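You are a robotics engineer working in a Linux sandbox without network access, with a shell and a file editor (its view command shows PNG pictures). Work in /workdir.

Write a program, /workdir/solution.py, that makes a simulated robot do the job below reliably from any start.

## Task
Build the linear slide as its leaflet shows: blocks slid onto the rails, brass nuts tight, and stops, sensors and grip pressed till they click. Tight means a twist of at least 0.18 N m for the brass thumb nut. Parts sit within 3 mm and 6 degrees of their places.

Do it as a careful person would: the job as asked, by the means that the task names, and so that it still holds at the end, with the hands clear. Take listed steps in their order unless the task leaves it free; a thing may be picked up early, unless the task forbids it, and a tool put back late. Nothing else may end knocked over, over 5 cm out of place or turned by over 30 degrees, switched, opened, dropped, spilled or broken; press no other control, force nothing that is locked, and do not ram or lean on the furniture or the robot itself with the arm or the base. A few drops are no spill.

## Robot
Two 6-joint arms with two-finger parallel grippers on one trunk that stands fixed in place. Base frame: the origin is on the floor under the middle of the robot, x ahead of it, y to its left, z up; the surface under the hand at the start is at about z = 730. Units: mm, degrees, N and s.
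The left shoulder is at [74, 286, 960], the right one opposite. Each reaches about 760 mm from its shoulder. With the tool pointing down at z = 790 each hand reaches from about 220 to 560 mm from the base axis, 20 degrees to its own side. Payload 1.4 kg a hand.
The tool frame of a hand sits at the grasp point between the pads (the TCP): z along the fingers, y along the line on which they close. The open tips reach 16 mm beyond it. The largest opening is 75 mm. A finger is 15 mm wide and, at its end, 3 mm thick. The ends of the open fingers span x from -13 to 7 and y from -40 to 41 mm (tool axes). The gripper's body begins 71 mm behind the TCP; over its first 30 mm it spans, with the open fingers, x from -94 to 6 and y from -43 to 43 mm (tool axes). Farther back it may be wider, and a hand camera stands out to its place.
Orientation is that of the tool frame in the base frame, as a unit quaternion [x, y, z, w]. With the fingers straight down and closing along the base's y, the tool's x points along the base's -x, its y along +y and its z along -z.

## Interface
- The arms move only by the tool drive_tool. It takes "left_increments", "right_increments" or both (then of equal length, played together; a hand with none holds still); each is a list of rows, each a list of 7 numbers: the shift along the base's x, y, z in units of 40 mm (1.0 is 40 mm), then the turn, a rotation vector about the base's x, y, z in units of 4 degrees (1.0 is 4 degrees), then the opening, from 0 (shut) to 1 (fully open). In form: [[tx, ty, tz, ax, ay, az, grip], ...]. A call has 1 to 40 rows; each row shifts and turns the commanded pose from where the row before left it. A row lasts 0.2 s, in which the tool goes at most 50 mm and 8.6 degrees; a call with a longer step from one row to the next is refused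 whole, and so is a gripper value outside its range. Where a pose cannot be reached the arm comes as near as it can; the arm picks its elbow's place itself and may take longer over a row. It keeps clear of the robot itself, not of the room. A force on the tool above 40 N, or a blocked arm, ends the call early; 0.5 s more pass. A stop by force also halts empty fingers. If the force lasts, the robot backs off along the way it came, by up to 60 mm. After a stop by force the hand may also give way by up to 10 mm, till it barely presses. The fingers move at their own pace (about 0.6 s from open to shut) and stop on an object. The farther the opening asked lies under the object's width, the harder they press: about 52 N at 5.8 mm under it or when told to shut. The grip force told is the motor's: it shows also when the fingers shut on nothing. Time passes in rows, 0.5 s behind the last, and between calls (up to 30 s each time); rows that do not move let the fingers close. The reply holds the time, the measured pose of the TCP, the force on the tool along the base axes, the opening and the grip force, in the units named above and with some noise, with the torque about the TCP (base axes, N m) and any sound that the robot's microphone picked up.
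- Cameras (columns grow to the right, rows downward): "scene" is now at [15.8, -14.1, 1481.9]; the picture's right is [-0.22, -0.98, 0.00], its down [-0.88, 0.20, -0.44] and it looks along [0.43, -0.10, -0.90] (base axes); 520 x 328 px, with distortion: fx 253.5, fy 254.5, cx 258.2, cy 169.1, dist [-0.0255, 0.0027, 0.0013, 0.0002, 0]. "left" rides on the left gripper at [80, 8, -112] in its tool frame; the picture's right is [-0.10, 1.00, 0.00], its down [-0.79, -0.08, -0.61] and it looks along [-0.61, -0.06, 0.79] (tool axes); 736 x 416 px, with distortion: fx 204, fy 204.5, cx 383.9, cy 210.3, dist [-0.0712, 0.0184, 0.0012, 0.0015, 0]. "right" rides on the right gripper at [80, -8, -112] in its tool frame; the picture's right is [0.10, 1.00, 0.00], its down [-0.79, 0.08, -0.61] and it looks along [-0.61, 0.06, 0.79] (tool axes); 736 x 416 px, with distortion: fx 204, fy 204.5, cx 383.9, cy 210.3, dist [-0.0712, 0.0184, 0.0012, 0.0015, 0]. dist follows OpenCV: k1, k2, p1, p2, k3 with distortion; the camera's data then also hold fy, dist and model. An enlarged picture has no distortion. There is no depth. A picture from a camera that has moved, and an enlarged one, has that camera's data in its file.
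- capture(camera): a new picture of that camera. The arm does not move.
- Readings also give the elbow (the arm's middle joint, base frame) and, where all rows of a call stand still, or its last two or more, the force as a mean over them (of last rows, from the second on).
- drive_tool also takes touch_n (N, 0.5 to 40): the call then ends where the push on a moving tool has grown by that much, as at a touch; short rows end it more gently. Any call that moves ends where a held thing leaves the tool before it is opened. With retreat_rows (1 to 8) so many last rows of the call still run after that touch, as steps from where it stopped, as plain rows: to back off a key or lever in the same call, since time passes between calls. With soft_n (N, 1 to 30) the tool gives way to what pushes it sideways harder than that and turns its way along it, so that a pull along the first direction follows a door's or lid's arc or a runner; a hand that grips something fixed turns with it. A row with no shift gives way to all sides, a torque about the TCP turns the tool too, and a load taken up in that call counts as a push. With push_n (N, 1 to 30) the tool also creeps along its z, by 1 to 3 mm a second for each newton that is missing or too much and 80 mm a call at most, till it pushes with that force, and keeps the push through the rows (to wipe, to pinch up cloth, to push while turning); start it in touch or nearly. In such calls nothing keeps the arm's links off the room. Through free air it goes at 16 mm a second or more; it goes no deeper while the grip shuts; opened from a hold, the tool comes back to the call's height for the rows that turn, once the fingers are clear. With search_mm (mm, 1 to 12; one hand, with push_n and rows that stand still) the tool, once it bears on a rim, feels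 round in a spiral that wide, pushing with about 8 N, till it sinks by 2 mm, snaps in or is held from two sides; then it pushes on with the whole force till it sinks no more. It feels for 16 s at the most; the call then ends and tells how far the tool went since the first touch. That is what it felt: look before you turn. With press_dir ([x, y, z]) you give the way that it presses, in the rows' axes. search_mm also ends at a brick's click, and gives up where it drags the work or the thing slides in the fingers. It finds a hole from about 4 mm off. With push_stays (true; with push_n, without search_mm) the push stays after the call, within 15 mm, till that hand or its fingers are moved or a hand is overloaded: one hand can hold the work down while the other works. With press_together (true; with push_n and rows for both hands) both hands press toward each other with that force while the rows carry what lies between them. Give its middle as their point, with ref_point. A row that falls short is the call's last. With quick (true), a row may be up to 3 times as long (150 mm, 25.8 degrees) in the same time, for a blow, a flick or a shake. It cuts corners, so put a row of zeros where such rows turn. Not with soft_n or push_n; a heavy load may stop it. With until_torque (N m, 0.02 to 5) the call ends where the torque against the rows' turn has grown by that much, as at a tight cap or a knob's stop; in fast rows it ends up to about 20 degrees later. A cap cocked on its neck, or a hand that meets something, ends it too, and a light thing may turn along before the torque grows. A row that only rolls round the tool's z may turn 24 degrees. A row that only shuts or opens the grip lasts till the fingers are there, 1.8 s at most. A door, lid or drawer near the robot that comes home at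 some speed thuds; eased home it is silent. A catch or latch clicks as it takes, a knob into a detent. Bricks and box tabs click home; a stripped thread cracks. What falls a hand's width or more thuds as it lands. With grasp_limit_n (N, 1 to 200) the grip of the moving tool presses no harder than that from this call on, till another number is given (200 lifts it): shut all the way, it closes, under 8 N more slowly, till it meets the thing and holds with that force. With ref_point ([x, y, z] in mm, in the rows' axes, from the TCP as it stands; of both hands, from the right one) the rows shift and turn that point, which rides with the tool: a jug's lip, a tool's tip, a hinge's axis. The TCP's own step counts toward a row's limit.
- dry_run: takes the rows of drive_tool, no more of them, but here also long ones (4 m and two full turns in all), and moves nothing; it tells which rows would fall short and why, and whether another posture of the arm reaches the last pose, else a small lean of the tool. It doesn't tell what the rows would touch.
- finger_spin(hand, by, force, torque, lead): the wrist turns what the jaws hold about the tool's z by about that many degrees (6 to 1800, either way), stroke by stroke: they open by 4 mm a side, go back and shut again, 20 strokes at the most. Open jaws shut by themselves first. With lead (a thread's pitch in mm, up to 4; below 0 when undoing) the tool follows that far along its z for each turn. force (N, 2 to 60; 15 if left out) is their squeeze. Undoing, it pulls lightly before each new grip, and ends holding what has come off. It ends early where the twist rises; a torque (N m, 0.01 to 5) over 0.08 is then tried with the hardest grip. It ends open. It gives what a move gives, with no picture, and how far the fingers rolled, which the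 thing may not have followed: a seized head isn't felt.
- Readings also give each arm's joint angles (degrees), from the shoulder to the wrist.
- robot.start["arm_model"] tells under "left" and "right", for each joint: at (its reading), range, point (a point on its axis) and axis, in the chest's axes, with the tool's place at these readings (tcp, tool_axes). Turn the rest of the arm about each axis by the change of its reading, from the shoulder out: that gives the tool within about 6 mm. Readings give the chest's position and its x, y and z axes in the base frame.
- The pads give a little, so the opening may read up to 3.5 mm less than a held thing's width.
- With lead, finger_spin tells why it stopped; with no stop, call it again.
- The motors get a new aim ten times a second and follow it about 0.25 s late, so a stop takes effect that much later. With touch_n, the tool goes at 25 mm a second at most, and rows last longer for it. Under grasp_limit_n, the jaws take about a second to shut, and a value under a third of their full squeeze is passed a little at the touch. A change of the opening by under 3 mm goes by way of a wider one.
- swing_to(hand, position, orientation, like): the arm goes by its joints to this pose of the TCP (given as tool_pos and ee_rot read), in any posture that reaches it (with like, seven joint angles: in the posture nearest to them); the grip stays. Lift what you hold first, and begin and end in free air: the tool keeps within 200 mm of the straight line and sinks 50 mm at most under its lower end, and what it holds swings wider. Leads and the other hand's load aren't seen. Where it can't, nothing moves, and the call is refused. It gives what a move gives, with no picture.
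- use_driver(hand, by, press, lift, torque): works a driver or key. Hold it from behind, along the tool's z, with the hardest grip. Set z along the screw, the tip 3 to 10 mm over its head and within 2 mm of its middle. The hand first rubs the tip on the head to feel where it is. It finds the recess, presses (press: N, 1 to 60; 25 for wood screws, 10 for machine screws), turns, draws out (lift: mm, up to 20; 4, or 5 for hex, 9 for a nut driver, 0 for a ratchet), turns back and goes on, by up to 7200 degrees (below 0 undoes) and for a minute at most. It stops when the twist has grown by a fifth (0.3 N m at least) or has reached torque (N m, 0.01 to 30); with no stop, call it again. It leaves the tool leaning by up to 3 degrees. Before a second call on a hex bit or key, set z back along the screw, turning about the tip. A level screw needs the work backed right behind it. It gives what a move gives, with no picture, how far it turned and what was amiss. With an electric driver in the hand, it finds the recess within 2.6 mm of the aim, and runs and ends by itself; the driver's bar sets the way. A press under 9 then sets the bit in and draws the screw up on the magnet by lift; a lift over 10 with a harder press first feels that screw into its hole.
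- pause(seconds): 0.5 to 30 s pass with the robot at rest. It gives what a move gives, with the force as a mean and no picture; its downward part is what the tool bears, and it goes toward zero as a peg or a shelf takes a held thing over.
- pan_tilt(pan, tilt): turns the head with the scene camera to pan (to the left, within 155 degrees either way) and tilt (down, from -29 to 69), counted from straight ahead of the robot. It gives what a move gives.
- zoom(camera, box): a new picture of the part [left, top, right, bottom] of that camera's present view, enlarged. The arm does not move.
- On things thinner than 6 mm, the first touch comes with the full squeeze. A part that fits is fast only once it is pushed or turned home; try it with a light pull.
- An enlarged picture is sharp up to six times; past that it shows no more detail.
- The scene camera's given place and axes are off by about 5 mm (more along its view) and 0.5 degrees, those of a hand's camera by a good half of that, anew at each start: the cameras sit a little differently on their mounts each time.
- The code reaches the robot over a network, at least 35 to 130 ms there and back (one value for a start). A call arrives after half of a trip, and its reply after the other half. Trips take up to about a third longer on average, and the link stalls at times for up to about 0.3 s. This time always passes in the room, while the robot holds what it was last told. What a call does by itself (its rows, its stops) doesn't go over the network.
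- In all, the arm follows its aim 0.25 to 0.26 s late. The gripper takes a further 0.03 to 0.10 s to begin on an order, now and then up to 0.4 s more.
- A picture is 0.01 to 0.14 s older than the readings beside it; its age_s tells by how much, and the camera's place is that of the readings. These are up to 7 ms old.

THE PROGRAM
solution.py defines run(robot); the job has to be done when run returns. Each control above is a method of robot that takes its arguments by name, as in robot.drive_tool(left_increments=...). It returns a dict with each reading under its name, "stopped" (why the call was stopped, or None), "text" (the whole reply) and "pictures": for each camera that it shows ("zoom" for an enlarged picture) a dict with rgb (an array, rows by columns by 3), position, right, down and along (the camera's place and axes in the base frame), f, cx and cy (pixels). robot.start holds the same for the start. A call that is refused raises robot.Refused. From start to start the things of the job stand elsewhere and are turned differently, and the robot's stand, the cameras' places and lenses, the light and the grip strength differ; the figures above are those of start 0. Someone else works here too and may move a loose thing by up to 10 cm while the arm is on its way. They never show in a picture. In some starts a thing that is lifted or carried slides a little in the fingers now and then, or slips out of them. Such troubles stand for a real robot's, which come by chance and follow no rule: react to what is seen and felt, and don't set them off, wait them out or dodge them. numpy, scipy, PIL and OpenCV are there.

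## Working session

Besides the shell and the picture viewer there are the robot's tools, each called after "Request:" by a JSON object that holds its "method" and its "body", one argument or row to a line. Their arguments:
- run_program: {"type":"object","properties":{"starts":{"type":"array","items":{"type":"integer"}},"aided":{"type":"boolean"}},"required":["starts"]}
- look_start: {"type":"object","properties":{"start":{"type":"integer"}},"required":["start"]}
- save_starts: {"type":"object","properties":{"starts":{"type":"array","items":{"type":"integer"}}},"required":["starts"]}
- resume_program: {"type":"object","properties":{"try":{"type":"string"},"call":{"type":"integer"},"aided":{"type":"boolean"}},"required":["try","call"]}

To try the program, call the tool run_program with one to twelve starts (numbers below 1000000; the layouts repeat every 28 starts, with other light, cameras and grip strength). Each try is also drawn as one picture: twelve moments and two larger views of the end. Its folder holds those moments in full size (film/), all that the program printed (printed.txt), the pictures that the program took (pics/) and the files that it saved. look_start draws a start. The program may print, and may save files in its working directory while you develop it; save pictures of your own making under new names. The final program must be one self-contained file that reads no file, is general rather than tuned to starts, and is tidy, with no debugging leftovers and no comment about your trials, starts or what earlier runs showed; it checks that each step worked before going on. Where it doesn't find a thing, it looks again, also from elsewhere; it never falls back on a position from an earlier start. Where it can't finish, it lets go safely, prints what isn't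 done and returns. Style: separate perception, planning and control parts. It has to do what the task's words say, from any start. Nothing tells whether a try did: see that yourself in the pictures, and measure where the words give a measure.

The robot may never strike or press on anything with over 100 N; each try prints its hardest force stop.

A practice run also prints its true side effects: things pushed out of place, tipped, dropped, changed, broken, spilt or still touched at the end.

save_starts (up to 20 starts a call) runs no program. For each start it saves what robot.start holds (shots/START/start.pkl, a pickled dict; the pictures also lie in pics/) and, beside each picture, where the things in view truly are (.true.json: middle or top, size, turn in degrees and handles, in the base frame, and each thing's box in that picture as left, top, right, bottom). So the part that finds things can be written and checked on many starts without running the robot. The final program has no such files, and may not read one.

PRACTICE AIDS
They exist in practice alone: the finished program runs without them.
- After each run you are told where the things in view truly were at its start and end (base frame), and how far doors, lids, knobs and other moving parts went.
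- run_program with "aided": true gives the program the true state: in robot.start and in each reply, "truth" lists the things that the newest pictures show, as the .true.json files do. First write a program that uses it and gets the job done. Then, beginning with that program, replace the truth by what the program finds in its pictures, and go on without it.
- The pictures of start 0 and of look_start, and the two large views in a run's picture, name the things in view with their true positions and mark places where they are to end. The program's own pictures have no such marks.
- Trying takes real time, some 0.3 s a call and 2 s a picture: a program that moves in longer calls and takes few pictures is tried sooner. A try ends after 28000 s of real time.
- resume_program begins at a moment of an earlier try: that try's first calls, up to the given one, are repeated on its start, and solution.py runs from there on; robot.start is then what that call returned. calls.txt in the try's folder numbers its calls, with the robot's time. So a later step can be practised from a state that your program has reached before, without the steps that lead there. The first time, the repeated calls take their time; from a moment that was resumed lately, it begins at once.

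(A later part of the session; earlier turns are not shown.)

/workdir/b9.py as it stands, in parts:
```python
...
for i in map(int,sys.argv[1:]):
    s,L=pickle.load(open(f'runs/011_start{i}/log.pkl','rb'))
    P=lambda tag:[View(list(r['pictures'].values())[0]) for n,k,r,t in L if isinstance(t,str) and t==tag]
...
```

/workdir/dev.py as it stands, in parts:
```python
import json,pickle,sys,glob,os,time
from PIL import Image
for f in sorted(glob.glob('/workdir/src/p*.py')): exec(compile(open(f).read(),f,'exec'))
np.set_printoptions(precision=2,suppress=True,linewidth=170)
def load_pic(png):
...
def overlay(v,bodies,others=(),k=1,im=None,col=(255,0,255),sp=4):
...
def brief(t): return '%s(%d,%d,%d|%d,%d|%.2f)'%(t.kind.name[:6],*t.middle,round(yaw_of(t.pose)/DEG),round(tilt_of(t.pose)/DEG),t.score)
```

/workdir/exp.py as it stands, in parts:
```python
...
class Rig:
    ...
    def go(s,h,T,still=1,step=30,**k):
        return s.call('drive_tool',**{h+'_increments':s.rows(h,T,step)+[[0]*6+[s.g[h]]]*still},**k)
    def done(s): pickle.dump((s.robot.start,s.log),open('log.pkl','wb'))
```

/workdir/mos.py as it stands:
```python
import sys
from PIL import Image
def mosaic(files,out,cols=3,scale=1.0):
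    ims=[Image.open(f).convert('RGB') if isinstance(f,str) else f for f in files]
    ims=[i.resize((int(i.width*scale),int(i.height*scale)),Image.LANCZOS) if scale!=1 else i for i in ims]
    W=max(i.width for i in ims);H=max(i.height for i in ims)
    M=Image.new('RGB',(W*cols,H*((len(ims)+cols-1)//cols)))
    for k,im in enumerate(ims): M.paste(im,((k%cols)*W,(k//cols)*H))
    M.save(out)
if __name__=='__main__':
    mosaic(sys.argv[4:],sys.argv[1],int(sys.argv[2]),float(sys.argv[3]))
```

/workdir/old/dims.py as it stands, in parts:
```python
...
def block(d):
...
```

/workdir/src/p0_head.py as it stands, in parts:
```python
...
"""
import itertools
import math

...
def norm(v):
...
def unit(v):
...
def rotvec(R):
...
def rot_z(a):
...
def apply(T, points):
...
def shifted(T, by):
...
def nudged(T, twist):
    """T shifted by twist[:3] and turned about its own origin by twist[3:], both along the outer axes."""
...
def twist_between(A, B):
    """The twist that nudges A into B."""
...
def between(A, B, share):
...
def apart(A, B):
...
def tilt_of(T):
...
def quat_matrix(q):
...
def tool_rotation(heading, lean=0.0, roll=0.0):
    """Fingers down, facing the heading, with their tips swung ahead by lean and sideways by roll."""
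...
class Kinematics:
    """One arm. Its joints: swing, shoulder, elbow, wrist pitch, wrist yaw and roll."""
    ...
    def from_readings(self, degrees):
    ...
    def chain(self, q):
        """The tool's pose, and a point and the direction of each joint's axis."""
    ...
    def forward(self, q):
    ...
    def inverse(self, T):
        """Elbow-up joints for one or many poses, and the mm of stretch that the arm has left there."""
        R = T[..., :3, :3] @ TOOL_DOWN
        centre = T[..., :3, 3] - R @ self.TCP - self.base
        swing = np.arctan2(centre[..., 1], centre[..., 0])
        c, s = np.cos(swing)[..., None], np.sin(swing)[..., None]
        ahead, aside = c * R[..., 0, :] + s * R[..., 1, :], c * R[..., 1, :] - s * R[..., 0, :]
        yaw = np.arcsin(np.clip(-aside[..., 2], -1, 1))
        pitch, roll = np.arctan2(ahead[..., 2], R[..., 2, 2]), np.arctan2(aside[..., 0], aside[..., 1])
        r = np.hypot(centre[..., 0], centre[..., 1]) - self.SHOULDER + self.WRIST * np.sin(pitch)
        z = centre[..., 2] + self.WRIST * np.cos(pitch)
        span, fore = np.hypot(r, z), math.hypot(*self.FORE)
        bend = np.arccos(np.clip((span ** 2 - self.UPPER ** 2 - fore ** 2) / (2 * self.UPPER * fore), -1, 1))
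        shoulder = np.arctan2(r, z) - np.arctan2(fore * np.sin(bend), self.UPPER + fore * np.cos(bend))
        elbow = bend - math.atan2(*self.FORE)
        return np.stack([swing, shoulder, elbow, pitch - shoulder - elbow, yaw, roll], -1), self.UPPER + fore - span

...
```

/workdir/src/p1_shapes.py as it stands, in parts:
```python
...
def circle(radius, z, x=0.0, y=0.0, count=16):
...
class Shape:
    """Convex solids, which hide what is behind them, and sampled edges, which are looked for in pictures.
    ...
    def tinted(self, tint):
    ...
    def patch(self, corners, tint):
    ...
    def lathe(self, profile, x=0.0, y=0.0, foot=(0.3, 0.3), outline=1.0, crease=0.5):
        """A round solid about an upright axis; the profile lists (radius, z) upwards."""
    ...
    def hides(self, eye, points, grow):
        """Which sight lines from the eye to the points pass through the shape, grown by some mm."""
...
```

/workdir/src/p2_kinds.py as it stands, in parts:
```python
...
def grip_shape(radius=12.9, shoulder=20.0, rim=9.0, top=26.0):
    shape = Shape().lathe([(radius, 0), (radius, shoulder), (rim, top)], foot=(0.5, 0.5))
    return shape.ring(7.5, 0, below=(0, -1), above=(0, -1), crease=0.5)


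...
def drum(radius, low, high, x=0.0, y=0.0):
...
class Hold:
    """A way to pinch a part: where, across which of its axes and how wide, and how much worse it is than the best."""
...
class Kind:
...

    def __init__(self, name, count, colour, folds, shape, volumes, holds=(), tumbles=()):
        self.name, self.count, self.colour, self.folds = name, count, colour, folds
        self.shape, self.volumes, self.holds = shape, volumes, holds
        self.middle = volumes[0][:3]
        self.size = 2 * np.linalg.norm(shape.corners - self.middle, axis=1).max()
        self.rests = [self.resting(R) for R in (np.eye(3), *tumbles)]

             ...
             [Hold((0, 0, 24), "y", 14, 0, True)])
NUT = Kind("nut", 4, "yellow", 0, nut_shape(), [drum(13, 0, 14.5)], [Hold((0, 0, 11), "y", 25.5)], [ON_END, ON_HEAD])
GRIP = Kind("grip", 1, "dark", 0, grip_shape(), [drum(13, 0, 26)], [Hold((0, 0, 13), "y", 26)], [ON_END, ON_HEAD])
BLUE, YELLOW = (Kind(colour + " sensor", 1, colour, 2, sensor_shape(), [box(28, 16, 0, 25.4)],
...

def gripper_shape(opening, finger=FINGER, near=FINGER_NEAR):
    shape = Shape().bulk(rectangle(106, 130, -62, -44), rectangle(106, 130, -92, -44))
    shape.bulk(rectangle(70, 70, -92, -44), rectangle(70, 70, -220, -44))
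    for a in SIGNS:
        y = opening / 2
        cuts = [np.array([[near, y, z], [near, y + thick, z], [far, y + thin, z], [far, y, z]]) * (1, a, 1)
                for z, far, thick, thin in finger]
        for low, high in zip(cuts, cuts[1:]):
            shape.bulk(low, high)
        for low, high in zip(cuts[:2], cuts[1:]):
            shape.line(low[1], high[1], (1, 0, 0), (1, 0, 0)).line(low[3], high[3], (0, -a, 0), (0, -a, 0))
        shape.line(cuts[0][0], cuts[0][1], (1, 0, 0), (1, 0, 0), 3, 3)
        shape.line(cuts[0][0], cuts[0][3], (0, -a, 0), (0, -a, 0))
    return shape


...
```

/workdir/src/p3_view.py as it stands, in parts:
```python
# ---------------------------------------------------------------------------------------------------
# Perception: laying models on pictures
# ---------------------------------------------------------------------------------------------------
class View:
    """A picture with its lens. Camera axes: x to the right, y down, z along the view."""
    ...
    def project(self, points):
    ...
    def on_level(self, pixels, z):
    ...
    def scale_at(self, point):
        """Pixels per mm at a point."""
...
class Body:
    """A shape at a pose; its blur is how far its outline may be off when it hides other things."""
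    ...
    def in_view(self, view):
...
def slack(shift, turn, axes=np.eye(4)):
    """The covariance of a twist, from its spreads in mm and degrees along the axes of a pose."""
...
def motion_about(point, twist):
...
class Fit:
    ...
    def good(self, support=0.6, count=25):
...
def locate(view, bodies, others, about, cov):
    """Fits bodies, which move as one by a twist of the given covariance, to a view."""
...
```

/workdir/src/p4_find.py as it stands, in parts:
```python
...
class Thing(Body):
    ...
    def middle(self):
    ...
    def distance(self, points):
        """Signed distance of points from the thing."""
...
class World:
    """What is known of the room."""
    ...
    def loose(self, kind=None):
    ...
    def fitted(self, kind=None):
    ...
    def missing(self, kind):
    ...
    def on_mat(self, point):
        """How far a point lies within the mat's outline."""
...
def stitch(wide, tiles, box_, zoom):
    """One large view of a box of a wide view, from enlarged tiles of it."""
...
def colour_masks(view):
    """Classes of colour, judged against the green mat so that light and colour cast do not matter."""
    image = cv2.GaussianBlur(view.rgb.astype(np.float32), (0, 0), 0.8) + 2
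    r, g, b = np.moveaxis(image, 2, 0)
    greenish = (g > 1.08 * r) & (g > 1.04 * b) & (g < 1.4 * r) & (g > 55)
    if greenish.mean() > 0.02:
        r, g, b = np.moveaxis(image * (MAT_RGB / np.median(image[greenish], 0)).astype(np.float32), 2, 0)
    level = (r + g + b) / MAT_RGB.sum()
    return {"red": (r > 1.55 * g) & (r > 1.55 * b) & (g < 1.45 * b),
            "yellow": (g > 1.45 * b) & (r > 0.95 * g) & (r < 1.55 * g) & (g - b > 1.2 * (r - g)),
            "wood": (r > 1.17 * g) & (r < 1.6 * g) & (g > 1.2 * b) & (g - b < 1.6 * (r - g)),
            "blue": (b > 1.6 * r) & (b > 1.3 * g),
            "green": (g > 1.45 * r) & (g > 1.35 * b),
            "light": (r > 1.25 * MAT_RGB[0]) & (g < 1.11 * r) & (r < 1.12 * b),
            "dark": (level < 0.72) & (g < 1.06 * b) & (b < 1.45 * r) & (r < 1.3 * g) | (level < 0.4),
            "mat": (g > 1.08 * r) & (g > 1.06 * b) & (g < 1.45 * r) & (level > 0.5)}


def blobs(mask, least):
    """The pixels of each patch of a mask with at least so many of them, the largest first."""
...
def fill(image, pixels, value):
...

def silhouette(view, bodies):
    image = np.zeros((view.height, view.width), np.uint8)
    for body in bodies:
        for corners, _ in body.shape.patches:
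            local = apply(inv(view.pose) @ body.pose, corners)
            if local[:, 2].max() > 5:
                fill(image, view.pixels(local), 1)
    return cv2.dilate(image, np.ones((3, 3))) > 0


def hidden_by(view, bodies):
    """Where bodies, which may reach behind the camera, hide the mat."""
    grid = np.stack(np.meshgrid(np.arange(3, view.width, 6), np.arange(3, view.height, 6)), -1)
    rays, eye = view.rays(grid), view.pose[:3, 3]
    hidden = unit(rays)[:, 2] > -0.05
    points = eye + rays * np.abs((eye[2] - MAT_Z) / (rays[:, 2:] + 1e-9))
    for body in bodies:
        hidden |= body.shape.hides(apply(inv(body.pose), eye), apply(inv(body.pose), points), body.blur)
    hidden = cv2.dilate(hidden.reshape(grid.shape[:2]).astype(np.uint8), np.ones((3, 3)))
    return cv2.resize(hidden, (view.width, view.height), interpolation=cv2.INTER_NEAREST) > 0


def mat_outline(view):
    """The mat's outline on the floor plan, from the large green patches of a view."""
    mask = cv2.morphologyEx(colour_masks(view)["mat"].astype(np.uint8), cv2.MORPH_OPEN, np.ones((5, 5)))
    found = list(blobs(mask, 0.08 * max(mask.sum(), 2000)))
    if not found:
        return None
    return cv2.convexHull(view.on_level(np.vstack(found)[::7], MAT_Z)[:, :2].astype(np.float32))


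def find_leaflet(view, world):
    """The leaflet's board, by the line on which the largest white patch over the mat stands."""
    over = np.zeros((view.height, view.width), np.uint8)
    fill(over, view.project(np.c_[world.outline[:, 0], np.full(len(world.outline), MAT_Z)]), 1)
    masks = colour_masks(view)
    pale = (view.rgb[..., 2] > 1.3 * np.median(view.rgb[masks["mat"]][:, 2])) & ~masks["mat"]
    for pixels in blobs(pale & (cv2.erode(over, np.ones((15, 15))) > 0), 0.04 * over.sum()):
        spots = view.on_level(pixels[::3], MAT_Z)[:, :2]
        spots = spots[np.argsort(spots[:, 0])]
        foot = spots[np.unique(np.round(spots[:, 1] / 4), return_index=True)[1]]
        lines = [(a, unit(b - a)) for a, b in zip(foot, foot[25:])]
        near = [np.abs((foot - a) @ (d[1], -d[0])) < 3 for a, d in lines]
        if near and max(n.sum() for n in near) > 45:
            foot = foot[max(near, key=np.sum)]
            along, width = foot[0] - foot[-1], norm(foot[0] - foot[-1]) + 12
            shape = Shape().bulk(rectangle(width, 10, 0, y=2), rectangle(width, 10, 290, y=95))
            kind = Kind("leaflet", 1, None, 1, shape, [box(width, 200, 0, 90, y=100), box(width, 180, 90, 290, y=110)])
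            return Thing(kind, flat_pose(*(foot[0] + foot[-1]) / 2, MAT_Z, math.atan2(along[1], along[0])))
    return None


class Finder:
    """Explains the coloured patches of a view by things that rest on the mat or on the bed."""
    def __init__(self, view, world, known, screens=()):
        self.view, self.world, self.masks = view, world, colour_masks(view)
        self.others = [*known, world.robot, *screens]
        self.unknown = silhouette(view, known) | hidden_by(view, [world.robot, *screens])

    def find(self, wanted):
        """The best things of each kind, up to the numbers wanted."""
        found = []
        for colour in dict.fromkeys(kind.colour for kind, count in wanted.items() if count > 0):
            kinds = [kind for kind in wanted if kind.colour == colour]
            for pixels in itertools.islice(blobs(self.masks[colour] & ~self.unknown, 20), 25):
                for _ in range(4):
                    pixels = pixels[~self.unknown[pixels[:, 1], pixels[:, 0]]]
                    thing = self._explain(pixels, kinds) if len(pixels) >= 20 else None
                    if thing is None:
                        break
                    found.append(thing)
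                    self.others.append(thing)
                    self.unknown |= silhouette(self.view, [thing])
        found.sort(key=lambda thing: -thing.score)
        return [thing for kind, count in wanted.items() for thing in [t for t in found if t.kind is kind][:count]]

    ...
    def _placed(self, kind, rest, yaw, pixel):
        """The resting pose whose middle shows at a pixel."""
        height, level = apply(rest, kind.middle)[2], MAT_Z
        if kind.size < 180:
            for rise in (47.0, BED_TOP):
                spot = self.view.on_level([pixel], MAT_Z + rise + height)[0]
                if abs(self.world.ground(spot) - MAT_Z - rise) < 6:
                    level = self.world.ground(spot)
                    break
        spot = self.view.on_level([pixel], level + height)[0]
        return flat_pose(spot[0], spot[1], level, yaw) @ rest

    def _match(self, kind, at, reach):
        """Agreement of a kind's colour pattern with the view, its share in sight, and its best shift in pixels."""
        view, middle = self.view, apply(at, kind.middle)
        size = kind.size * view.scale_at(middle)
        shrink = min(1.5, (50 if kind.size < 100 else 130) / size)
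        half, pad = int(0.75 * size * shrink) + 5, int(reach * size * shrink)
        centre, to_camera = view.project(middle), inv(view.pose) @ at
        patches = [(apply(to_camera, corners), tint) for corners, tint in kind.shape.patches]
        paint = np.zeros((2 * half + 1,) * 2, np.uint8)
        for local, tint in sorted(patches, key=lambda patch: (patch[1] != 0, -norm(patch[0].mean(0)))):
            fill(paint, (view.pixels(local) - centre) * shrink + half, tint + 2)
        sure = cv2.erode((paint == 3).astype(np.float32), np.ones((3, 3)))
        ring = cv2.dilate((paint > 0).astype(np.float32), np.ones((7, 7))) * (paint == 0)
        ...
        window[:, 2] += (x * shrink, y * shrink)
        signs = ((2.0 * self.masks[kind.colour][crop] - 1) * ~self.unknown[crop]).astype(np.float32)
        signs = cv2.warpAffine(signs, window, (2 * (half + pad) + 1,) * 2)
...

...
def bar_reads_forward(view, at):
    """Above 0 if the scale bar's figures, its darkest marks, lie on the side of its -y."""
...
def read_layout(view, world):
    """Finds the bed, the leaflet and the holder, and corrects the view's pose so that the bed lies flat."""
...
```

View /workdir/tmp/m.png

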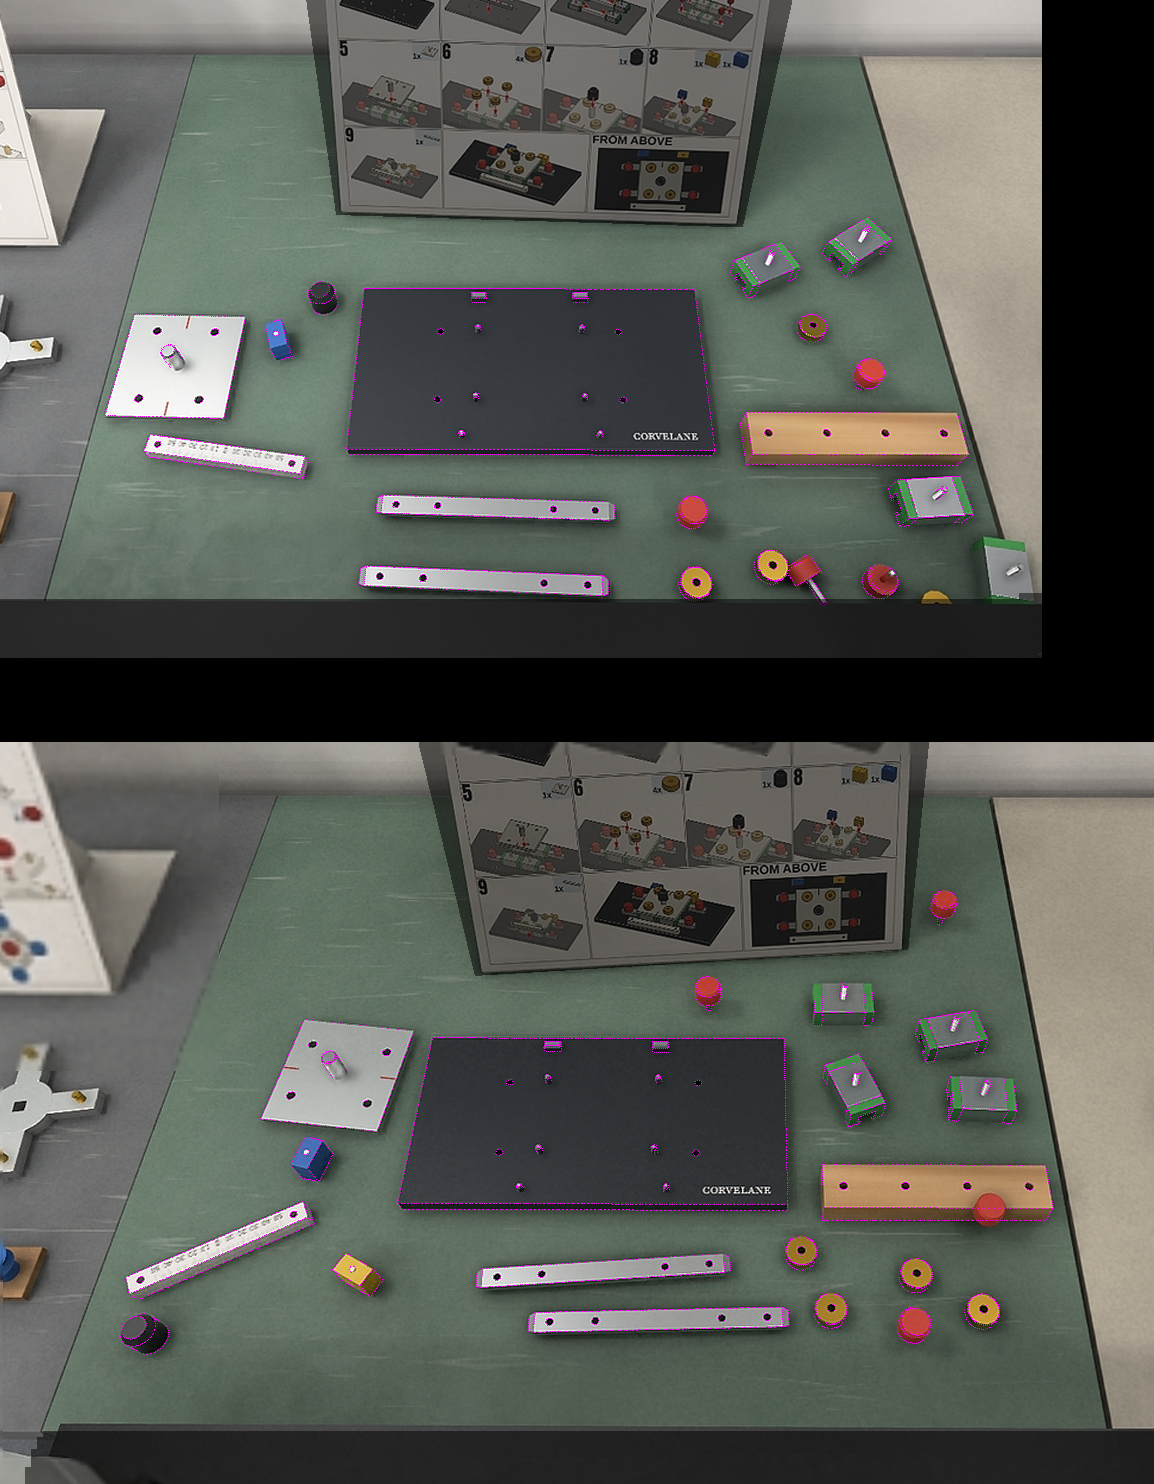

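```bash
cd /workdir; export OMP_NUM_THREADS=1; cat > ed.py <<'E'
import glob
def rep(old,new,count=1):
    hits=[f for f in sorted(glob.glob('/workdir/src/p*.py')) if old in open(f).read()]
    n=sum(open(f).read().count(old) for f in hits)
    if n!=count: print('!!! %d matches for: %s'%(n,old[:70])); return
    for f in hits: s=open(f).read(); open(f,'w').write(s.replace(old,new))
def cut(start,end,new):
    hits=[f for f in sorted(glob.glob('/workdir/src/p*.py')) if start in open(f).read()]
    assert len(hits)==1,(start,hits); s=open(hits[0]).read(); assert s.count(start)==1,start
    a=s.index(start); b=s.index(end,a+len(start)) if end else len(s); open(hits[0],'w').write(s[:a]+new+s[b:])
E
python - <<'E'
from ed import *
rep('''    shape = Shape().lathe([(radius, 0), (radius, shoulder), (rim, top)], foot=(0.5, 0.5))
''','''    shape = Shape().tinted(0).lathe([(radius, 0), (radius, shoulder), (rim, top)], foot=(0.3, 0.3), crease=0.2)
    shape.patch(circle(rim + 1, top - 1), 1)
''')
rep('''            "dark": (level''','''            "white": r > 1.75 * MAT_RGB[0],
            "dark": (level''')
rep('''    return cv2.convexHull(view.on_level(np.vstack(found)[::7], MAT_Z)[:, :2].astype(np.float32))
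''','''    spots = view.on_level(np.vstack(found)[::7], MAT_Z)[:, :2]
    under_robot = spots[spots[:, 0] < 215] - (70, 0)
    return cv2.convexHull(np.vstack([spots, under_robot]).astype(np.float32))


def over_mat(view, world, margin):
    """Where a view looks at the mat, at least a margin inside of its outline."""
    spots = coarse_spots(view)
    inside = np.array([[world.on_mat(spot) for spot in row] for row in spots], np.float32)
    return cv2.resize(inside, None, fx=6, fy=6)[:view.height, :view.width] > margin
''')
cut('def hidden_by(','def mat_outline','''def coarse_spots(view):
    """The points of the mat's plane, or points far off, at every sixth pixel."""
    grid = np.stack(np.meshgrid(np.arange(0, view.width, 6), np.arange(0, view.height, 6)), -1) + 2.5
    rays, eye = unit(view.rays(grid)), view.pose[:3, 3]
    return (eye + rays * (MAT_Z - eye[2]) / np.minimum(rays[:, 2:], -0.03)).reshape(*grid.shape[:2], 3)


def hidden_by(view, bodies):
    """Where bodies, which may reach behind the camera, hide the mat."""
    spots = coarse_spots(view)
    hidden = np.zeros(spots.shape[:2], np.uint8)
    for body in bodies:
        back = inv(body.pose)
        hidden |= body.shape.hides(apply(back, view.pose[:3, 3]), apply(back, spots.reshape(-1, 3)),
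                                   body.blur).reshape(hidden.shape)
    return cv2.resize(hidden * 255, None, fx=6, fy=6)[:view.height, :view.width] > 0


''')
cut('''    over = np.zeros((view.height, view.width), np.uint8)''','''    pale =''','''    over, masks = over_mat(view, world, 5), colour_masks(view)
''')
rep("pale & (cv2.erode(over, np.ones((15, 15))) > 0)","pale & over")
cut('''        self.others = [*known, world.robot, *screens]''','''    def find(''','''        self.masks["light"] &= self.masks["white"] | over_mat(view, world, 0)
        self.others = [body for body in (world.robot, world.leaflet, *screens) if body is not None]
        self.unknown = hidden_by(view, self.others)
        for mask in self.masks.values():
            mask &= ~self.unknown
        for thing in known:
            if thing is not world.leaflet and thing.in_view(view):
                self._account_for(thing)

    def _account_for(self, thing):
        covered = silhouette(self.view, thing)
        for colour in (thing.kind.colour, "light", "dark")[:1 if thing.kind is BED else 3]:
            self.masks[colour] &= ~covered
        if thing.kind.size < 100:
            self.unknown |= covered
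        self.others.append(thing)

''')
cut('def silhouette(','def coarse_spots','''def silhouette(view, body):
    image = np.zeros((view.height, view.width), np.uint8)
    for corners, _ in body.shape.patches:
        fill(image, view.project(apply(body.pose, corners)), 1)
    return cv2.dilate(image, np.ones((5, 5))) > 0


''')
rep("blobs(self.masks[colour] & ~self.unknown, 20)","blobs(self.masks[colour], 20)")
rep("pixels = pixels[~self.unknown[pixels[:, 1], pixels[:, 0]]]","pixels = pixels[self.masks[colour][pixels[:, 1], pixels[:, 0]]]")
rep('''                    self.others.append(thing)
                    self.unknown |= silhouette(self.view, [thing])
''','''                    self._account_for(thing)
''')
rep("signs = ((2.0 * self.masks[kind.colour][crop] - 1) * ~self.unknown[crop]).astype(np.float32)","signs = np.where(self.masks[kind.colour][crop], 1, self.unknown[crop] - 1.0).astype(np.float32)")
rep('''        spot = self.view.on_level([pixel], level + height)[0]
''','''        if kind is STOP and rest[2, 2] > 0.9 and self.world.holder is not None:
            hanging = MAT_Z + HOLDER_TOP - PIN_LENGTH
            if self.world.holder.distance(self.view.on_level([pixel], hanging + height)[0] - 15 * UP) < 11:
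                level = hanging
        spot = self.view.on_level([pixel], level + height)[0]
''')
rep('''        bend = np.arccos(np.clip((span ** 2 - self.UPPER ** 2 - fore ** 2) / (2 * self.UPPER * fore), -1, 1))''','''        bend = np.arccos(np.clip((span ** 2 - self.UPPER ** 2 - fore ** 2) / (2 * self.UPPER * fore), -1, 0.985))''')
rep('''[Hold((0, 0, 11), "y", 25.5)], [ON_END''','''
           [Hold((0, 0, 11), "y", 25.5), Hold((0, 0, 5), "y", 25.5, 1)], [ON_END''')
rep("[drum(13, 0, 14.5)], \n","[drum(13, 0, 14.5)],\n")
E
cat > src/p5_arm.py <<'E'


# ---------------------------------------------------------------------------------------------------
# Control: one soft arm
# ---------------------------------------------------------------------------------------------------

class Trouble(Exception):
    """A step did not go as planned."""


class Slipped(Trouble):
    """The part has left the fingers."""


class Calibration:
    """A Kalman filter that learns from pictures where the tool truly is for given joint readings."""

    OFFSET, BACKLASH, SAG, TOOL, BASE = np.s_[0:6], np.s_[6:12], np.s_[12:15], np.s_[15:21], np.s_[21:27]
    PLAY, DRIFT, PASSING = np.s_[27:33], np.s_[33:36], np.s_[27:36]
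    SPREAD = np.r_[np.r_[1.2, 1.6, 2, 3, 2.5, 3, [0.07] * 6, 0.6, 0.6, 0.8] * DEG, [0.8] * 3, [0.4 * DEG] * 3,
                   6, 6, 1.5, np.r_[0.15, 0.15, 0.6, 0.12, 0.05, 0.05, 0.15, 0.15, 0.15] * DEG, [0.6] * 3]

    def __init__(self, kinematics):
        self.kinematics = kinematics
        self.state, self.cov = np.zeros(36), np.diag(self.SPREAD ** 2)
        self.state[self.BACKLASH] = -np.array([0.18, 0.06, 0.02, 0.08, 0.05, 0.06]) * DEG
        self.side = np.zeros(6)

    def _loads(self, q):
        T, points, axes = self.kinematics.chain(q)
        return np.cross(axes[1:4], apply(T, (-44, 0, -100)) - points[1:4])[:, 2] / (-450, -280, -140)

    def _bent(self, q):
        x = self.state
        bent = q + x[self.OFFSET] + x[self.BACKLASH] * self.side + x[self.PLAY]
        bent[1:4] += x[self.SAG] * self._loads(q)
        return bent

    def pose(self, q):
        x = self.state
        T = self.kinematics.forward(self._bent(q)) @ nudged(np.eye(4), x[self.TOOL])
        return shifted(nudged(np.eye(4), x[self.BASE]) @ T, x[self.DRIFT])

    def jacobian(self, q, at=(0, 0, 0)):
        return self.kinematics.jacobian(self._bent(q), at)

    def joints(self, T):
        """The readings at which the tool truly has a pose."""
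        x = self.state
        bare = inv(nudged(np.eye(4), x[self.BASE])) @ shifted(T, -x[self.DRIFT]) @ inv(nudged(np.eye(4), x[self.TOOL]))
        q = bent = self.kinematics.inverse(bare)[0]
        for _ in range(2):
            q = q + bent - self._bent(q)
        return q

    def moved(self, by):
        self.side = np.clip(self.side + by / (0.2 * DEG), -1, 1)
        kept = np.ones(36)
        kept[self.PASSING] = 0.98 * math.exp(-norm(by) / (20 * DEG))
        self.state = self.state * kept
        self.cov = self.cov * np.outer(kept, kept) + np.diag((1 - kept ** 2) * self.SPREAD ** 2)

    def rates(self, q, point):
        """The twist about a point that each state gives to the tool."""
        T = self.pose(q)
        J = self.jacobian(q, apply(inv(T), point))

        def lever(origin):
            return np.block([[np.eye(3), np.cross(np.eye(3), point - origin).T], [np.zeros((3, 3)), np.eye(3)]])

        return np.hstack([J, J * self.side, J[:, 1:4] * self._loads(q), lever(T[:3, 3]) @ np.kron(np.eye(2), T[:3, :3]),
                          lever(np.zeros(3)), J, np.eye(6)[:, :3]])

    def learn(self, rates, expected, twist, left):
        """Takes in a measured twist whose covariance has shrunk from expected to left."""
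        gain = self.cov @ rates.T @ np.linalg.inv(expected)
        self.state = self.state + gain @ twist
        self.cov = self.cov - gain @ (expected - left) @ gain.T
        self.cov = (self.cov + self.cov.T) / 2


class Arm:
    """Moves an arm joint by joint. A joint stays put until its aim leads it by enough to overcome its friction."""

    STIFFNESS = np.array([80, 80, 80, 10, 10, 10]) * 1000.0
    LEAST_STEP = np.array([0.1, 0.12, 0.15, 0.03, 0.04, 0.1]) * DEG
    LEADS = np.array([[-0.45, -1.9, -1.05, -0.95, -0.75, -0.85], [0.45, 1.35, 1.05, 0.95, 0.75, 0.85]]) * DEG

    def __init__(self, robot, hand):
        self.robot, self.hand, self.side = robot, hand, 1 if hand == "left" else -1
        self.kinematics = Kinematics(hand)
        self.calibration = Calibration(self.kinematics)
        self.leads = self.LEADS.copy()
        self.opening = self.width = robot.start[hand + "_gripper_width"]
        self.q = self._joints_in(robot.start)
        self.command = self.kinematics.forward(self.q)
        self.lens = View(robot.start["pictures"][hand])
        self.told_mount = inv(self.command) @ self.lens.told
        self.mount = self.told_mount.copy()
        self.held = self.in_hand = None
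        self.heard = ""

    @property
    def pose(self):
        return self.calibration.pose(self.q)

    def _joints_in(self, reply):
        """The joint readings, made finer by the reading of the tool's pose."""
        q = self.kinematics.from_readings(reply[self.hand + "_joint angles"])
        read = pose(reply[self.hand + "_tool_pos"], quat_matrix(reply[self.hand + "_ee_rot"]))
        weights = 1 / np.r_[[0.1] * 3, [0.05 * DEG] * 3, [0.03 * DEG] * 6]
        rates = np.vstack([self.kinematics.jacobian(q), np.eye(6)]) * weights[:, None]
        misses = np.r_[twist_between(self.kinematics.forward(q), read), np.zeros(6)] * weights
        return q + np.linalg.lstsq(rates, misses, rcond=None)[0]

    def arrive(self, q):
        self.calibration.moved(q - self.q)
        self.q = q
        self.carry_along()

    def carry_along(self):
        if self.held is not None:
            self.held.pose = self.pose @ self.in_hand

    def bracing(self, q, force=(0, 0, 0), torque=(0, 0, 0)):
        """How far the aims must lead for the pinch to give a force in N and a torque in N mm, and bear its load."""
        load = UP * (self.held.kind.weight if self.held is not None else 0)
        return self.kinematics.jacobian(q, PINCH).T @ np.r_[force + load, torque] / self.STIFFNESS

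    def lead(self, ways):
        """The lead for joints that go up (1), go down (-1) or rest (0)."""
        return self.leads.mean(0) + np.asarray(ways) * (self.leads[1] - self.leads[0]) / 2

    def resting_aim(self):
        return self.q + self.lead(0) + self.bracing(self.q)

    def play(self, aims, openings=None):
        """Sends joint aims, one to a row, as rows of tool increments."""
        rows = []
        for aim, self.opening in zip(aims, np.broadcast_to(self.opening if openings is None else openings, len(aims))):
            goal = self.kinematics.forward(aim)
            step = twist_between(self.command, goal)
            count = math.ceil(max(norm(step[:3]) / 49, norm(step[3:]) / (8.5 * DEG), 1))
            row = np.r_[step[:3] / 40 / count, step[3:] / (4 * DEG) / count, min(self.opening / FULL_OPENING, 1)]
            rows += [row.tolist()] * count
            self.command = goal
        for first in range(0, len(rows), 40):
            reply = self.robot.drive_tool(**{self.hand + "_increments": rows[first:first + 40]})
            self.arrive(self._joints_in(reply))
            self.width = reply[self.hand + "_gripper_width"]
            self.heard += reply["text"]
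            if reply["stopped"] or "is now the measured" in reply["text"]:
                self.command = self.kinematics.forward(self.q)
            if self.held is not None and self.width < 1.5:
                raise Slipped(f"the {self.held.kind.name} slipped out of the fingers")
            if reply["stopped"]:
                raise Trouble(f"the {self.hand} arm was stopped: {reply['stopped']}")

    def timed(self, path, pace):
        """Points of a joint path, at most pace mm apart and closer near its ends."""
        poses = [self.kinematics.forward(q) for q in path]
        steps = np.array([twist_between(a, b) for a, b in zip(poses, poses[1:])])
        lengths = np.maximum(np.linalg.norm(steps[:, :3], axis=1) / pace,
                             np.linalg.norm(steps[:, 3:], axis=1) / (min(pace / 2, 7.5) * DEG))
        marks = np.r_[0, np.cumsum(lengths + 1e-9)]
        shares = [0.6, 0.2] if marks[-1] < 0.8 else [0.45] + [1.0] * math.ceil(marks[-1] - 1.2) + [0.55, 0.2]
        at = np.cumsum(shares) / sum(shares) * marks[-1]
        return np.column_stack([np.interp(at, marks, column) for column in np.transpose(path)])

    def follow(self, path, pace=12.0, opening=None, free=True, force=(0, 0, 0)):
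        """Goes along a joint path, and in free air learns from where it ends how much lead each joint needs."""
        start = self.q
        path = np.vstack([start, path])
        idle = np.abs(path - start).max(0) < self.LEAST_STEP
        path[:, idle] = start[idle]
        ways, run, aims, last = np.zeros(6), np.zeros(6), [], start
        for q in self.timed(path, pace):
            step, last = q - last, q
            ways = np.where(np.abs(step) > np.where(ways == 0, 0, 0.03 * DEG), np.sign(step), ways)
            run = np.where(run * ways < 0, 0, run) + step
            aims.append(q + self.lead(ways) + self.bracing(q, force))
        self.arrive(last - run)
        self.play(aims + aims[-1:], opening)
        note("follow", self.hand[0], "run", run / DEG, "miss", (last - self.q) / DEG, "lead", self.lead(ways) / DEG, "q", self.q / DEG, pace, free, self.held and self.held.kind.name, level=1)  # dev
        if free:
            miss = np.clip(last - self.q, -0.8 * DEG, 0.8 * DEG)
            for row, way in enumerate(SIGNS):
                self.leads[row] += np.where(ways == way, 0.4, 0.1 * np.abs(ways)) * miss * (1 if pace < 20 else 0.5)

    def line(self, goal, start=None):
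        """The joint path along a straight line."""
        start = self.pose if start is None else start
        count = int(apart(start, goal) / 8) + 1
        return [self.calibration.joints(between(start, goal, (i + 1) / count)) for i in range(count)]

    def glide(self, goal, **manner):
        self.follow(self.line(goal), **manner)

    def wrist_step(self, miss, at, along, yaw_matters):
        """The wrist's turn that removes a miss of a tool point, as far as it lies across a direction."""
        across = np.eye(3) - np.outer(along, along)
        weights = np.zeros((6, 6))
        weights[:3, :3] = across / 0.15
        weights[3:, 3:] = np.diag([1 / 1.5, 1 / 1.5, 1 / (0.15 if yaw_matters else 1.0)]) / DEG
        J = self.calibration.jacobian(self.q, at)
        step = np.r_[0, 0, 0, np.linalg.lstsq(weights @ J[:, 3:], weights @ miss, rcond=None)[0]]
        return step, miss - J @ step

    def sinking_way(self, at):
        """The direction in which a tool point sinks when only the shoulder turns."""
        return unit(self.calibration.jacobian(self.q, at)[:3, 1])

    def sink(self, goal, wiggle=0.0):
        """Lowers the tool by the shoulder; the other joints follow late, so that the first mm go the sinking way."""
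        start, aims = self.q, []
        level = shifted(self.pose, goal[:3, 3] - self.pose[:3, 3])
        for q in self.timed([start] + self.line(level), 4.0):
            aims.append(q + self.lead((0, 1, 0, 0, 0, 0)) + self.bracing(q))
        swirl = [aims[-1] + np.r_[0, 0, 0, math.cos(a), math.sin(a), 0] * wiggle * (0.5 + a / 25)
                 for a in np.arange(0, 12.6, 0.9) if wiggle]
        self.play(aims + swirl + aims[-1:])

    def press(self, force, hold=2):
        """Builds up a force along the vertical, holds it and takes it off again."""
        rest = self.resting_aim()
        full = self.q + self.lead((0, np.sign(force), 0, 0, 0, 0)) + self.bracing(self.q, -UP * force)
        ramp = np.linspace(0, 1, int(abs(force) / 5) + 3)[1:]
        self.play([rest + share * (full - rest) for share in (*ramp, *[1] * hold, 0.6, 0.25)])

    def set_fingers(self, opening):
        self.play([self.resting_aim()] * 3, [self.opening, opening, opening])
E
cat > src/p6_eyes.py <<'E'


# ---------------------------------------------------------------------------------------------------
# Perception: taking pictures and keeping the world up to date
# ---------------------------------------------------------------------------------------------------

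def zoom_box(lens, centre, zoom):
    half = np.array([lens.width, lens.height]) / zoom / 2
    centre = np.clip(centre, half, (lens.width, lens.height) - half)
    return [int(v) for v in (*(centre - half), *(centre + half))]


class Eyes:
    def __init__(self, robot, world):
        self.robot, self.world = robot, world

    def _picture(self, camera, box_=None):
        if box_ is None:
            return View(self.robot.capture(camera=camera)["pictures"][camera])
        return View(self.robot.zoom(camera=camera, box=box_)["pictures"]["zoom"])

    def overview(self, pan=0.0, tilt=58.0, zoom=3.8):
        """A sharp view of the whole mat from the head, or None if there is no mat in sight."""
        world = self.world
        self.robot.pan_tilt(pan=pan, tilt=tilt)
        wide = self._picture("scene")
        if world.bed is None:
            world.outline = mat_outline(wide)
        if world.outline is None:
            return None
        pixels = wide.project(np.c_[world.outline[:, 0], np.full(len(world.outline), MAT_Z)])
        size = np.array([wide.width, wide.height])
        low, high = np.maximum(pixels.min(0) - (14, 0), 0), np.minimum(pixels.max(0) + (14, 4), size)
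        half = size / zoom / 2
        centres = [np.linspace(a + h, b - h, max(math.ceil((b - a - 5) / (2 * h - 5)), 1))
                   for a, b, h in zip(low, high, half)]
        tiles = [self._picture("scene", zoom_box(wide, centre, zoom)) for centre in itertools.product(*centres)]
        return stitch(wide, tiles, np.r_[low, high], zoom)

    def survey(self, pan=0.0, tilt=58.0):
        """Finds the loose parts anew from the head. Those that the robot hides are taken to be where they were."""
        world, view = self.world, self.overview(pan, tilt)
        if view is None or (world.bed is None and not read_layout(view, world)):
            return
        fixed = [world.bed, *world.fitted()]
        fit = locate(view, fixed[:1], fixed[1:], world.bed.middle, slack(6, (0.4, 0.4, 1)))
        if fit.good():
            view.pose = inv(fit.motion) @ view.pose
        hidden = [part for part in world.loose() if part.middle[0] < 235]
        world.parts = world.fitted()
        world.parts += Finder(view, world, world.things()).find({kind: world.missing(kind) for kind in PART_KINDS})
        for part in hidden:
            if world.missing(part.kind) and all(norm(p.middle - part.middle) > 20 for p in world.loose(part.kind)):
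                world.parts.append(part)
        self._read_bar(view)
        dump("survey", view, world)  # dev

    def _read_bar(self, view):
        for bar in self.world.loose(BAR):
            if view.inside(view.project(bar.middle)) and bar_reads_forward(view, bar.pose) < 0:
                bar.pose = bar.pose @ pose(R=rot_z(math.pi))

    def look(self, arm, at=None, span=None):
        """A view from a hand: the whole picture, or one that is span mm high at a point."""
        box_ = None
        if at is not None:
            lens = arm.lens
            lens.pose = arm.pose @ arm.mount
            box_ = zoom_box(lens, lens.project(at), np.clip(lens.height / (span * lens.scale_at(at)), 1.3, 5))
        view = self._picture(arm.hand, box_)
        arm.arrive(arm.q + np.linalg.solve(arm.kinematics.jacobian(arm.q), twist_between(
            arm.kinematics.forward(arm.q), view.told @ inv(arm.told_mount))))
        view.pose = arm.pose @ arm.mount
        return view

    def _around(self, arm, things):
        others = [thing for thing in self.world.things() if thing not in things]
        return [Body(gripper_shape(round(arm.width)), arm.pose, 1.5), self.world.robot, *others]

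    def find_fingers(self, arm):
        """Learns where the camera sits on the hand from how it sees the open fingers."""
        view = self.look(arm, apply(arm.pose, (0, 0, 0)), 75)
        fingers = Body(gripper_shape(round(arm.width, 1)), arm.pose)
        fit = locate(view, [fingers], [], arm.pose[:3, 3], slack(2.5, 0.2))
        note("fingers", arm.hand, fit.support, fit.count, arm.pose[:3, :3].T @ fit.twist[:3])  # dev
        if fit.good(0.5):
            arm.mount = inv(arm.pose) @ inv(fit.motion) @ view.pose
        return fit.good(0.7)

    def observe(self, arm, view, things, own=np.zeros((6, 6)), least=0.6):
        """Fits things to a hand's view. The misfit is shared out between the arm and, by their own slack, them."""
        about = np.mean([thing.middle for thing in things], 0)
        rates = arm.calibration.rates(arm.q, about)
        expected = rates @ arm.calibration.cov @ rates.T + own + slack(0.03, 0.01)
        fit = locate(view, things, self._around(arm, things), about, expected)
        note("  see", things[0].kind.name, len(things), "%.2f %d" % (fit.support, fit.count), fit.twist[:3], fit.twist[3:] / DEG, level=1)  # dev
        if not fit.good(least) or fit.twist @ np.linalg.solve(expected, fit.twist) > 60:
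            return False
        arm.calibration.learn(rates, expected, -fit.twist, fit.cov)
        arm.carry_along()
        before, view.pose = view.pose, arm.pose @ arm.mount
        if own.any():
            twist = own @ np.linalg.solve(expected, fit.twist)
            for thing in things:
                thing.pose = motion_about(about, twist) @ thing.pose
        return True

    def orient(self, arm):
        """The first look from a hand, whose pose may be some degrees off."""
        view, world = self.look(arm), self.world
        things = world.things(world.leaflet)
        about = world.bed.middle
        rates = arm.calibration.rates(arm.q, about)
        expected = rates @ arm.calibration.cov @ rates.T
        fits = []
        for roll in (0, -3, 3, -6, 6):
            first = motion_about(view.pose[:3, 3], np.r_[0, 0, 0, view.pose[:3, 2] * roll * DEG])
            fit = locate(view, [thing.moved(first) for thing in things], self._around(arm, things), about, expected)
            fits.append((fit.support, twist_between(pose(about), fit.motion @ first @ pose(about))))
            if fit.support > 0.75:
                break
        support, twist = max(fits, key=lambda pair: pair[0])
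        note("orient", arm.hand, [round(f[0], 2) for f in fits], twist[:3], twist[3:] / DEG)  # dev
        if support < 0.5:
            return False
        arm.calibration.learn(rates, expected, -twist, expected * 0.03)
        view.pose = arm.pose @ arm.mount
        return self.observe(arm, view, [world.bed])

    def see_held(self, arm, view, loose=1.0):
        """Measures how the held part sits in the fingers."""
        part = arm.held
        about = apply(arm.pose, PINCH)
        cov = slack(np.array([1.5, 0.5, 1.5]) * loose, np.array([0.7, 3, 1.0]) * loose, arm.pose)
        spin = np.r_[0, 0, 0, part.pose[:3, 2]]
        if part.kind.folds == 0:
            cov = cov - 0.99 * np.outer(cov @ spin, cov @ spin) / (spin @ cov @ spin)
        elif part.kind is TABLE or arm.width < 8:
            cov = cov + np.outer(spin, spin) * (3 * DEG) ** 2
        fit = locate(view, [part], self._around(arm, [part]), about, cov)
        note("  held", part.kind.name, "%.2f %d" % (fit.support, fit.count), fit.twist[:3] @ arm.pose[:3, :3], fit.twist[3:] @ arm.pose[:3, :3] / DEG, level=1)  # dev
        if fit.good(0.62, 15):
            part.pose = fit.motion @ part.pose
            arm.in_hand = inv(arm.pose) @ part.pose
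            return True
        return loose < 3 and self.see_held(arm, view, 3.5)

    def search(self, arm, view):
        """Looks in a hand's view for parts that are missing."""
        world = self.world
        finder = Finder(view, world, world.things(), self._around(arm, [])[:1])
        found = finder.find({kind: world.missing(kind) for kind in PART_KINDS})
        world.parts += found
        if any(part.kind is BAR for part in found):
            self._read_bar(view)
        note("search", arm.hand, [brief(t) for t in found])  # dev
        return found
E
python - <<'E'
from ed import *
rep('''def gripper_shape(opening, finger=FINGER, near=FINGER_NEAR):
''','''@functools.lru_cache(None)
def gripper_shape(opening):
''')
rep('''        cuts = [np.array([[near, y, z], [near, y + thick, z], [far, y + thin, z], [far, y, z]]) * (1, a, 1)
                for z, far, thick, thin in finger]''','''        cuts = [np.array([[FINGER_NEAR, y, z], [FINGER_NEAR, y + thick, z], [far, y + thin, z], [far, y, z]])
                * (1, a, 1) for z, far, thick, thin in FINGER]''')
rep("import itertools\n","import functools\nimport itertools\n")
rep("before, view.pose = view.pose, arm.pose @ arm.mount","view.pose = arm.pose @ arm.mount")
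rep("shape, volumes, holds=(), tumbles=()):","shape, volumes, holds=(), tumbles=(), weight=0.0):")
rep("self.shape, self.volumes, self.holds = shape, volumes, holds","self.shape, self.volumes, self.holds, self.weight = shape, volumes, holds, weight")
E
cat >> dev.py <<'E'
def note(*a,level=0): print(*a)
def dump(*a): pass
E
cat > b10.py <<'E'
from dev import *
from mos import mosaic
ims=[];X=[];Y=[];own=[]
class Fake:
    def capture(s,camera): return s.c
    def zoom(s,camera,box): return s.z
W={}
for i in map(int,sys.argv[1:]):
    s,L=pickle.load(open(f'runs/011_start{i}/log.pkl','rb'))
    R=lambda tag:[r for n,k,r,t in L if isinstance(t,str) and t==tag]
    P=lambda tag:[View(list(r['pictures'].values())[0]) for r in R(tag)]
    wide=P('wide')[0];w=World();w.outline=mat_outline(wide)
    px=wide.project(np.c_[w.outline[:,0],np.full(len(w.outline),MAT_Z)])
    v=stitch(wide,P('tile'),np.r_[px.min(0)-16,px.max(0)+16],3.5)
    read_layout(v,w);w.parts=Finder(v,w,w.things()).find({k:k.count for k in PART_KINDS})
    print('==',i,{k.name:w.missing(k) for k in PART_KINDS if w.missing(k)},*[brief(t) for t in w.parts if t.score<.8 or tilt_of(t.pose)>.1],[round(bar_reads_forward(v,b.pose),2) for b in w.loose(BAR)])
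    f=Fake();f.start=s;e=Eyes(f,w);D=[r for n,k,r,t in L if n=='drive_tool'];e._read_bar(v)
    out=[];globals()['note']=None;import dev;dev.note=lambda *a,level=0:out.append(a)
    for j,h in enumerate(HANDS):
        a=Arm(f,h);T0=a.command;a.arrive(a._joints_in(D[1]));f.c=R('near')[j];f.z=R('own')[j]
        X.append(rotvec(TOOL_DOWN@T0[:3,:3]));Y.append(rotvec(tool_rotation(0,-15*DEG).T@a.kinematics.forward(a.q)[:3,:3]))
        e.find_fingers(a);v=e.look(a,np.zeros(3),50);v.pose=a.mount.copy();own.append(v)
        if len(ims)<2: ims.append(Image.fromarray(overlay(v,[Body(gripper_shape(75),np.eye(4))])))
        t0=time.time();ok=e.orient(a);v=e.look(a);fo=e.search(a,v)
        print('  ',h[0],'fing %.2f'%out[0][2],out[1][2],out[2][3] if ok else None,[brief(t) for t in fo],'%.1f'%(time.time()-t0));out.clear()
        if len(ims)<4: ims.append(Image.fromarray(overlay(v,w.things(),e._around(a,w.things()),sp=2)))
    W[i]=(w.outline,[(t.kind.name,t.pose,t.kind.volumes[0][3]*2) for t in w.things()])
pickle.dump(W,open('tmp/worlds.pkl','wb'))
for v in own: v._slopes={}
pickle.dump(own,open('tmp/own.pkl','wb'))
mosaic(ims,'tmp/m.png',2);X=np.array(X)/DEG;Y=np.array(Y)/DEG
print(X.std(0),[np.polyfit(X[:,k],Y[:,k],1) for k in range(3)])
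E
rm -f tmp/m*.png; python b10.py 1 0 2 3 4 5 6 7 8 9 10 11
```

```text
== 1 {'rail': 1, 'block': 1, 'stop': 1} grip(260,225,743|180,180|0.71) [-0.69]
   l fing 0.39 [0.87] 0.65 115 ['rail(182,204,736|87,0|0.95)', 'block(200,-50,740|164,0|0.93)', 'stop(185,-205,759|0,0|0.93)'] 0.6
   r fing 0.71 [0.79] 0.93 112 [] 0.1
== 0 {'yellow sensor': 1, 'nut': 1} stop(210,-242,741|26,90|0.88) [0.61]
   l fing 0.70 [0.89] 0.82 126 ['yellow(165,281,742|103,0|0.82)'] 0.5
   r fing 0.72 [0.94] 0.75 97 ['nut(184,-346,737|0,0|0.87)'] 0.9
== 2 {} [0.66]
   l fing 0.70 [0.88] 0.89 99 [] 0.1
   r fing 0.71 [0.96] 0.96 84 [] 0.1
== 3 {} grip(302,245,743|180,180|0.80) [0.68]
   l fing 0.61 [0.94] 0.93 39 [] 0.1
   r fing 0.72 [0.94] 0.95 67 [] 0.1
== 4 {} grip(259,468,742|180,180|0.82) [-0.65]
   l fing 0.59 [0.92] 0.93 70 [] 0.1
   r fing 0.70 [0.94] 0.90 109 [] 0.1
== 5 {'stop': 1, 'nut': 1} nut(196,-323,737|0,0|0.67) [0.7]
   l fing 0.59 [0.92] 0.69 110 ['stop(179,-6,759|0,0|0.90)', 'nut(191,-127,737|0,0|0.88)'] 0.6
   r fing 0.70 [0.89] 0.94 121 [] 0.1
== 6 {} scale (516,376,736|-76,0|0.77) [-0.71]
   l fing 0.65 [0.93] None [] 0.1
   r fing 0.72 [0.92] 0.96 31 [] 0.1
== 7 {} grip(293,217,743|-180,180|0.75) [-0.67]
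   l fing 0.64 [0.94] 0.91 104 [] 0.1
   r fing 0.68 [0.9] 0.96 58 [] 0.1
== 8 {'yellow sensor': 1, 'nut': 1} grip(298,139,743|180,180|0.70) [-0.65]
   l fing 0.70 [0.91] 0.84 121 ['yellow(187,198,742|61,0|0.85)', 'nut(195,-291,737|0,0|0.92)'] 0.7
   r fing 0.65 [0.92] 0.94 105 [] 0.1
== 9 {} stop(295,-258,741|63,90|0.84) grip(388,388,742|-180,180|0.80) [0.94]
   l fing 0.71 [0.94] 0.93 69 [] 0.2
   r fing 0.69 [0.94] 0.92 68 [] 0.1
== 10 {'yellow sensor': 1} nut(186,-87,737|0,0|0.70) [-0.85]
   l fing 0.62 [0.95] 0.94 136 ['yellow(167,197,742|117,0|0.89)'] 0.6
   r fing 0.65 [0.95] 0.92 146 [] 0.2
== 11 {} table(681,467,733|24,0|0.68) scale (340,531,736|-8,0|0.76) grip(317,382,743|180,180|0.81) [-0.71]
   l fing 0.70 [0.92] 0.93 39 [] 0.2
   r fing 0.64 [0.92] 0.94 72 [] 0.1
[0.64 0.36 0.7 ] [array([-0.44,  0.01]), array([0.13, 0.64]), array([ 0.51, -0.11])]
```

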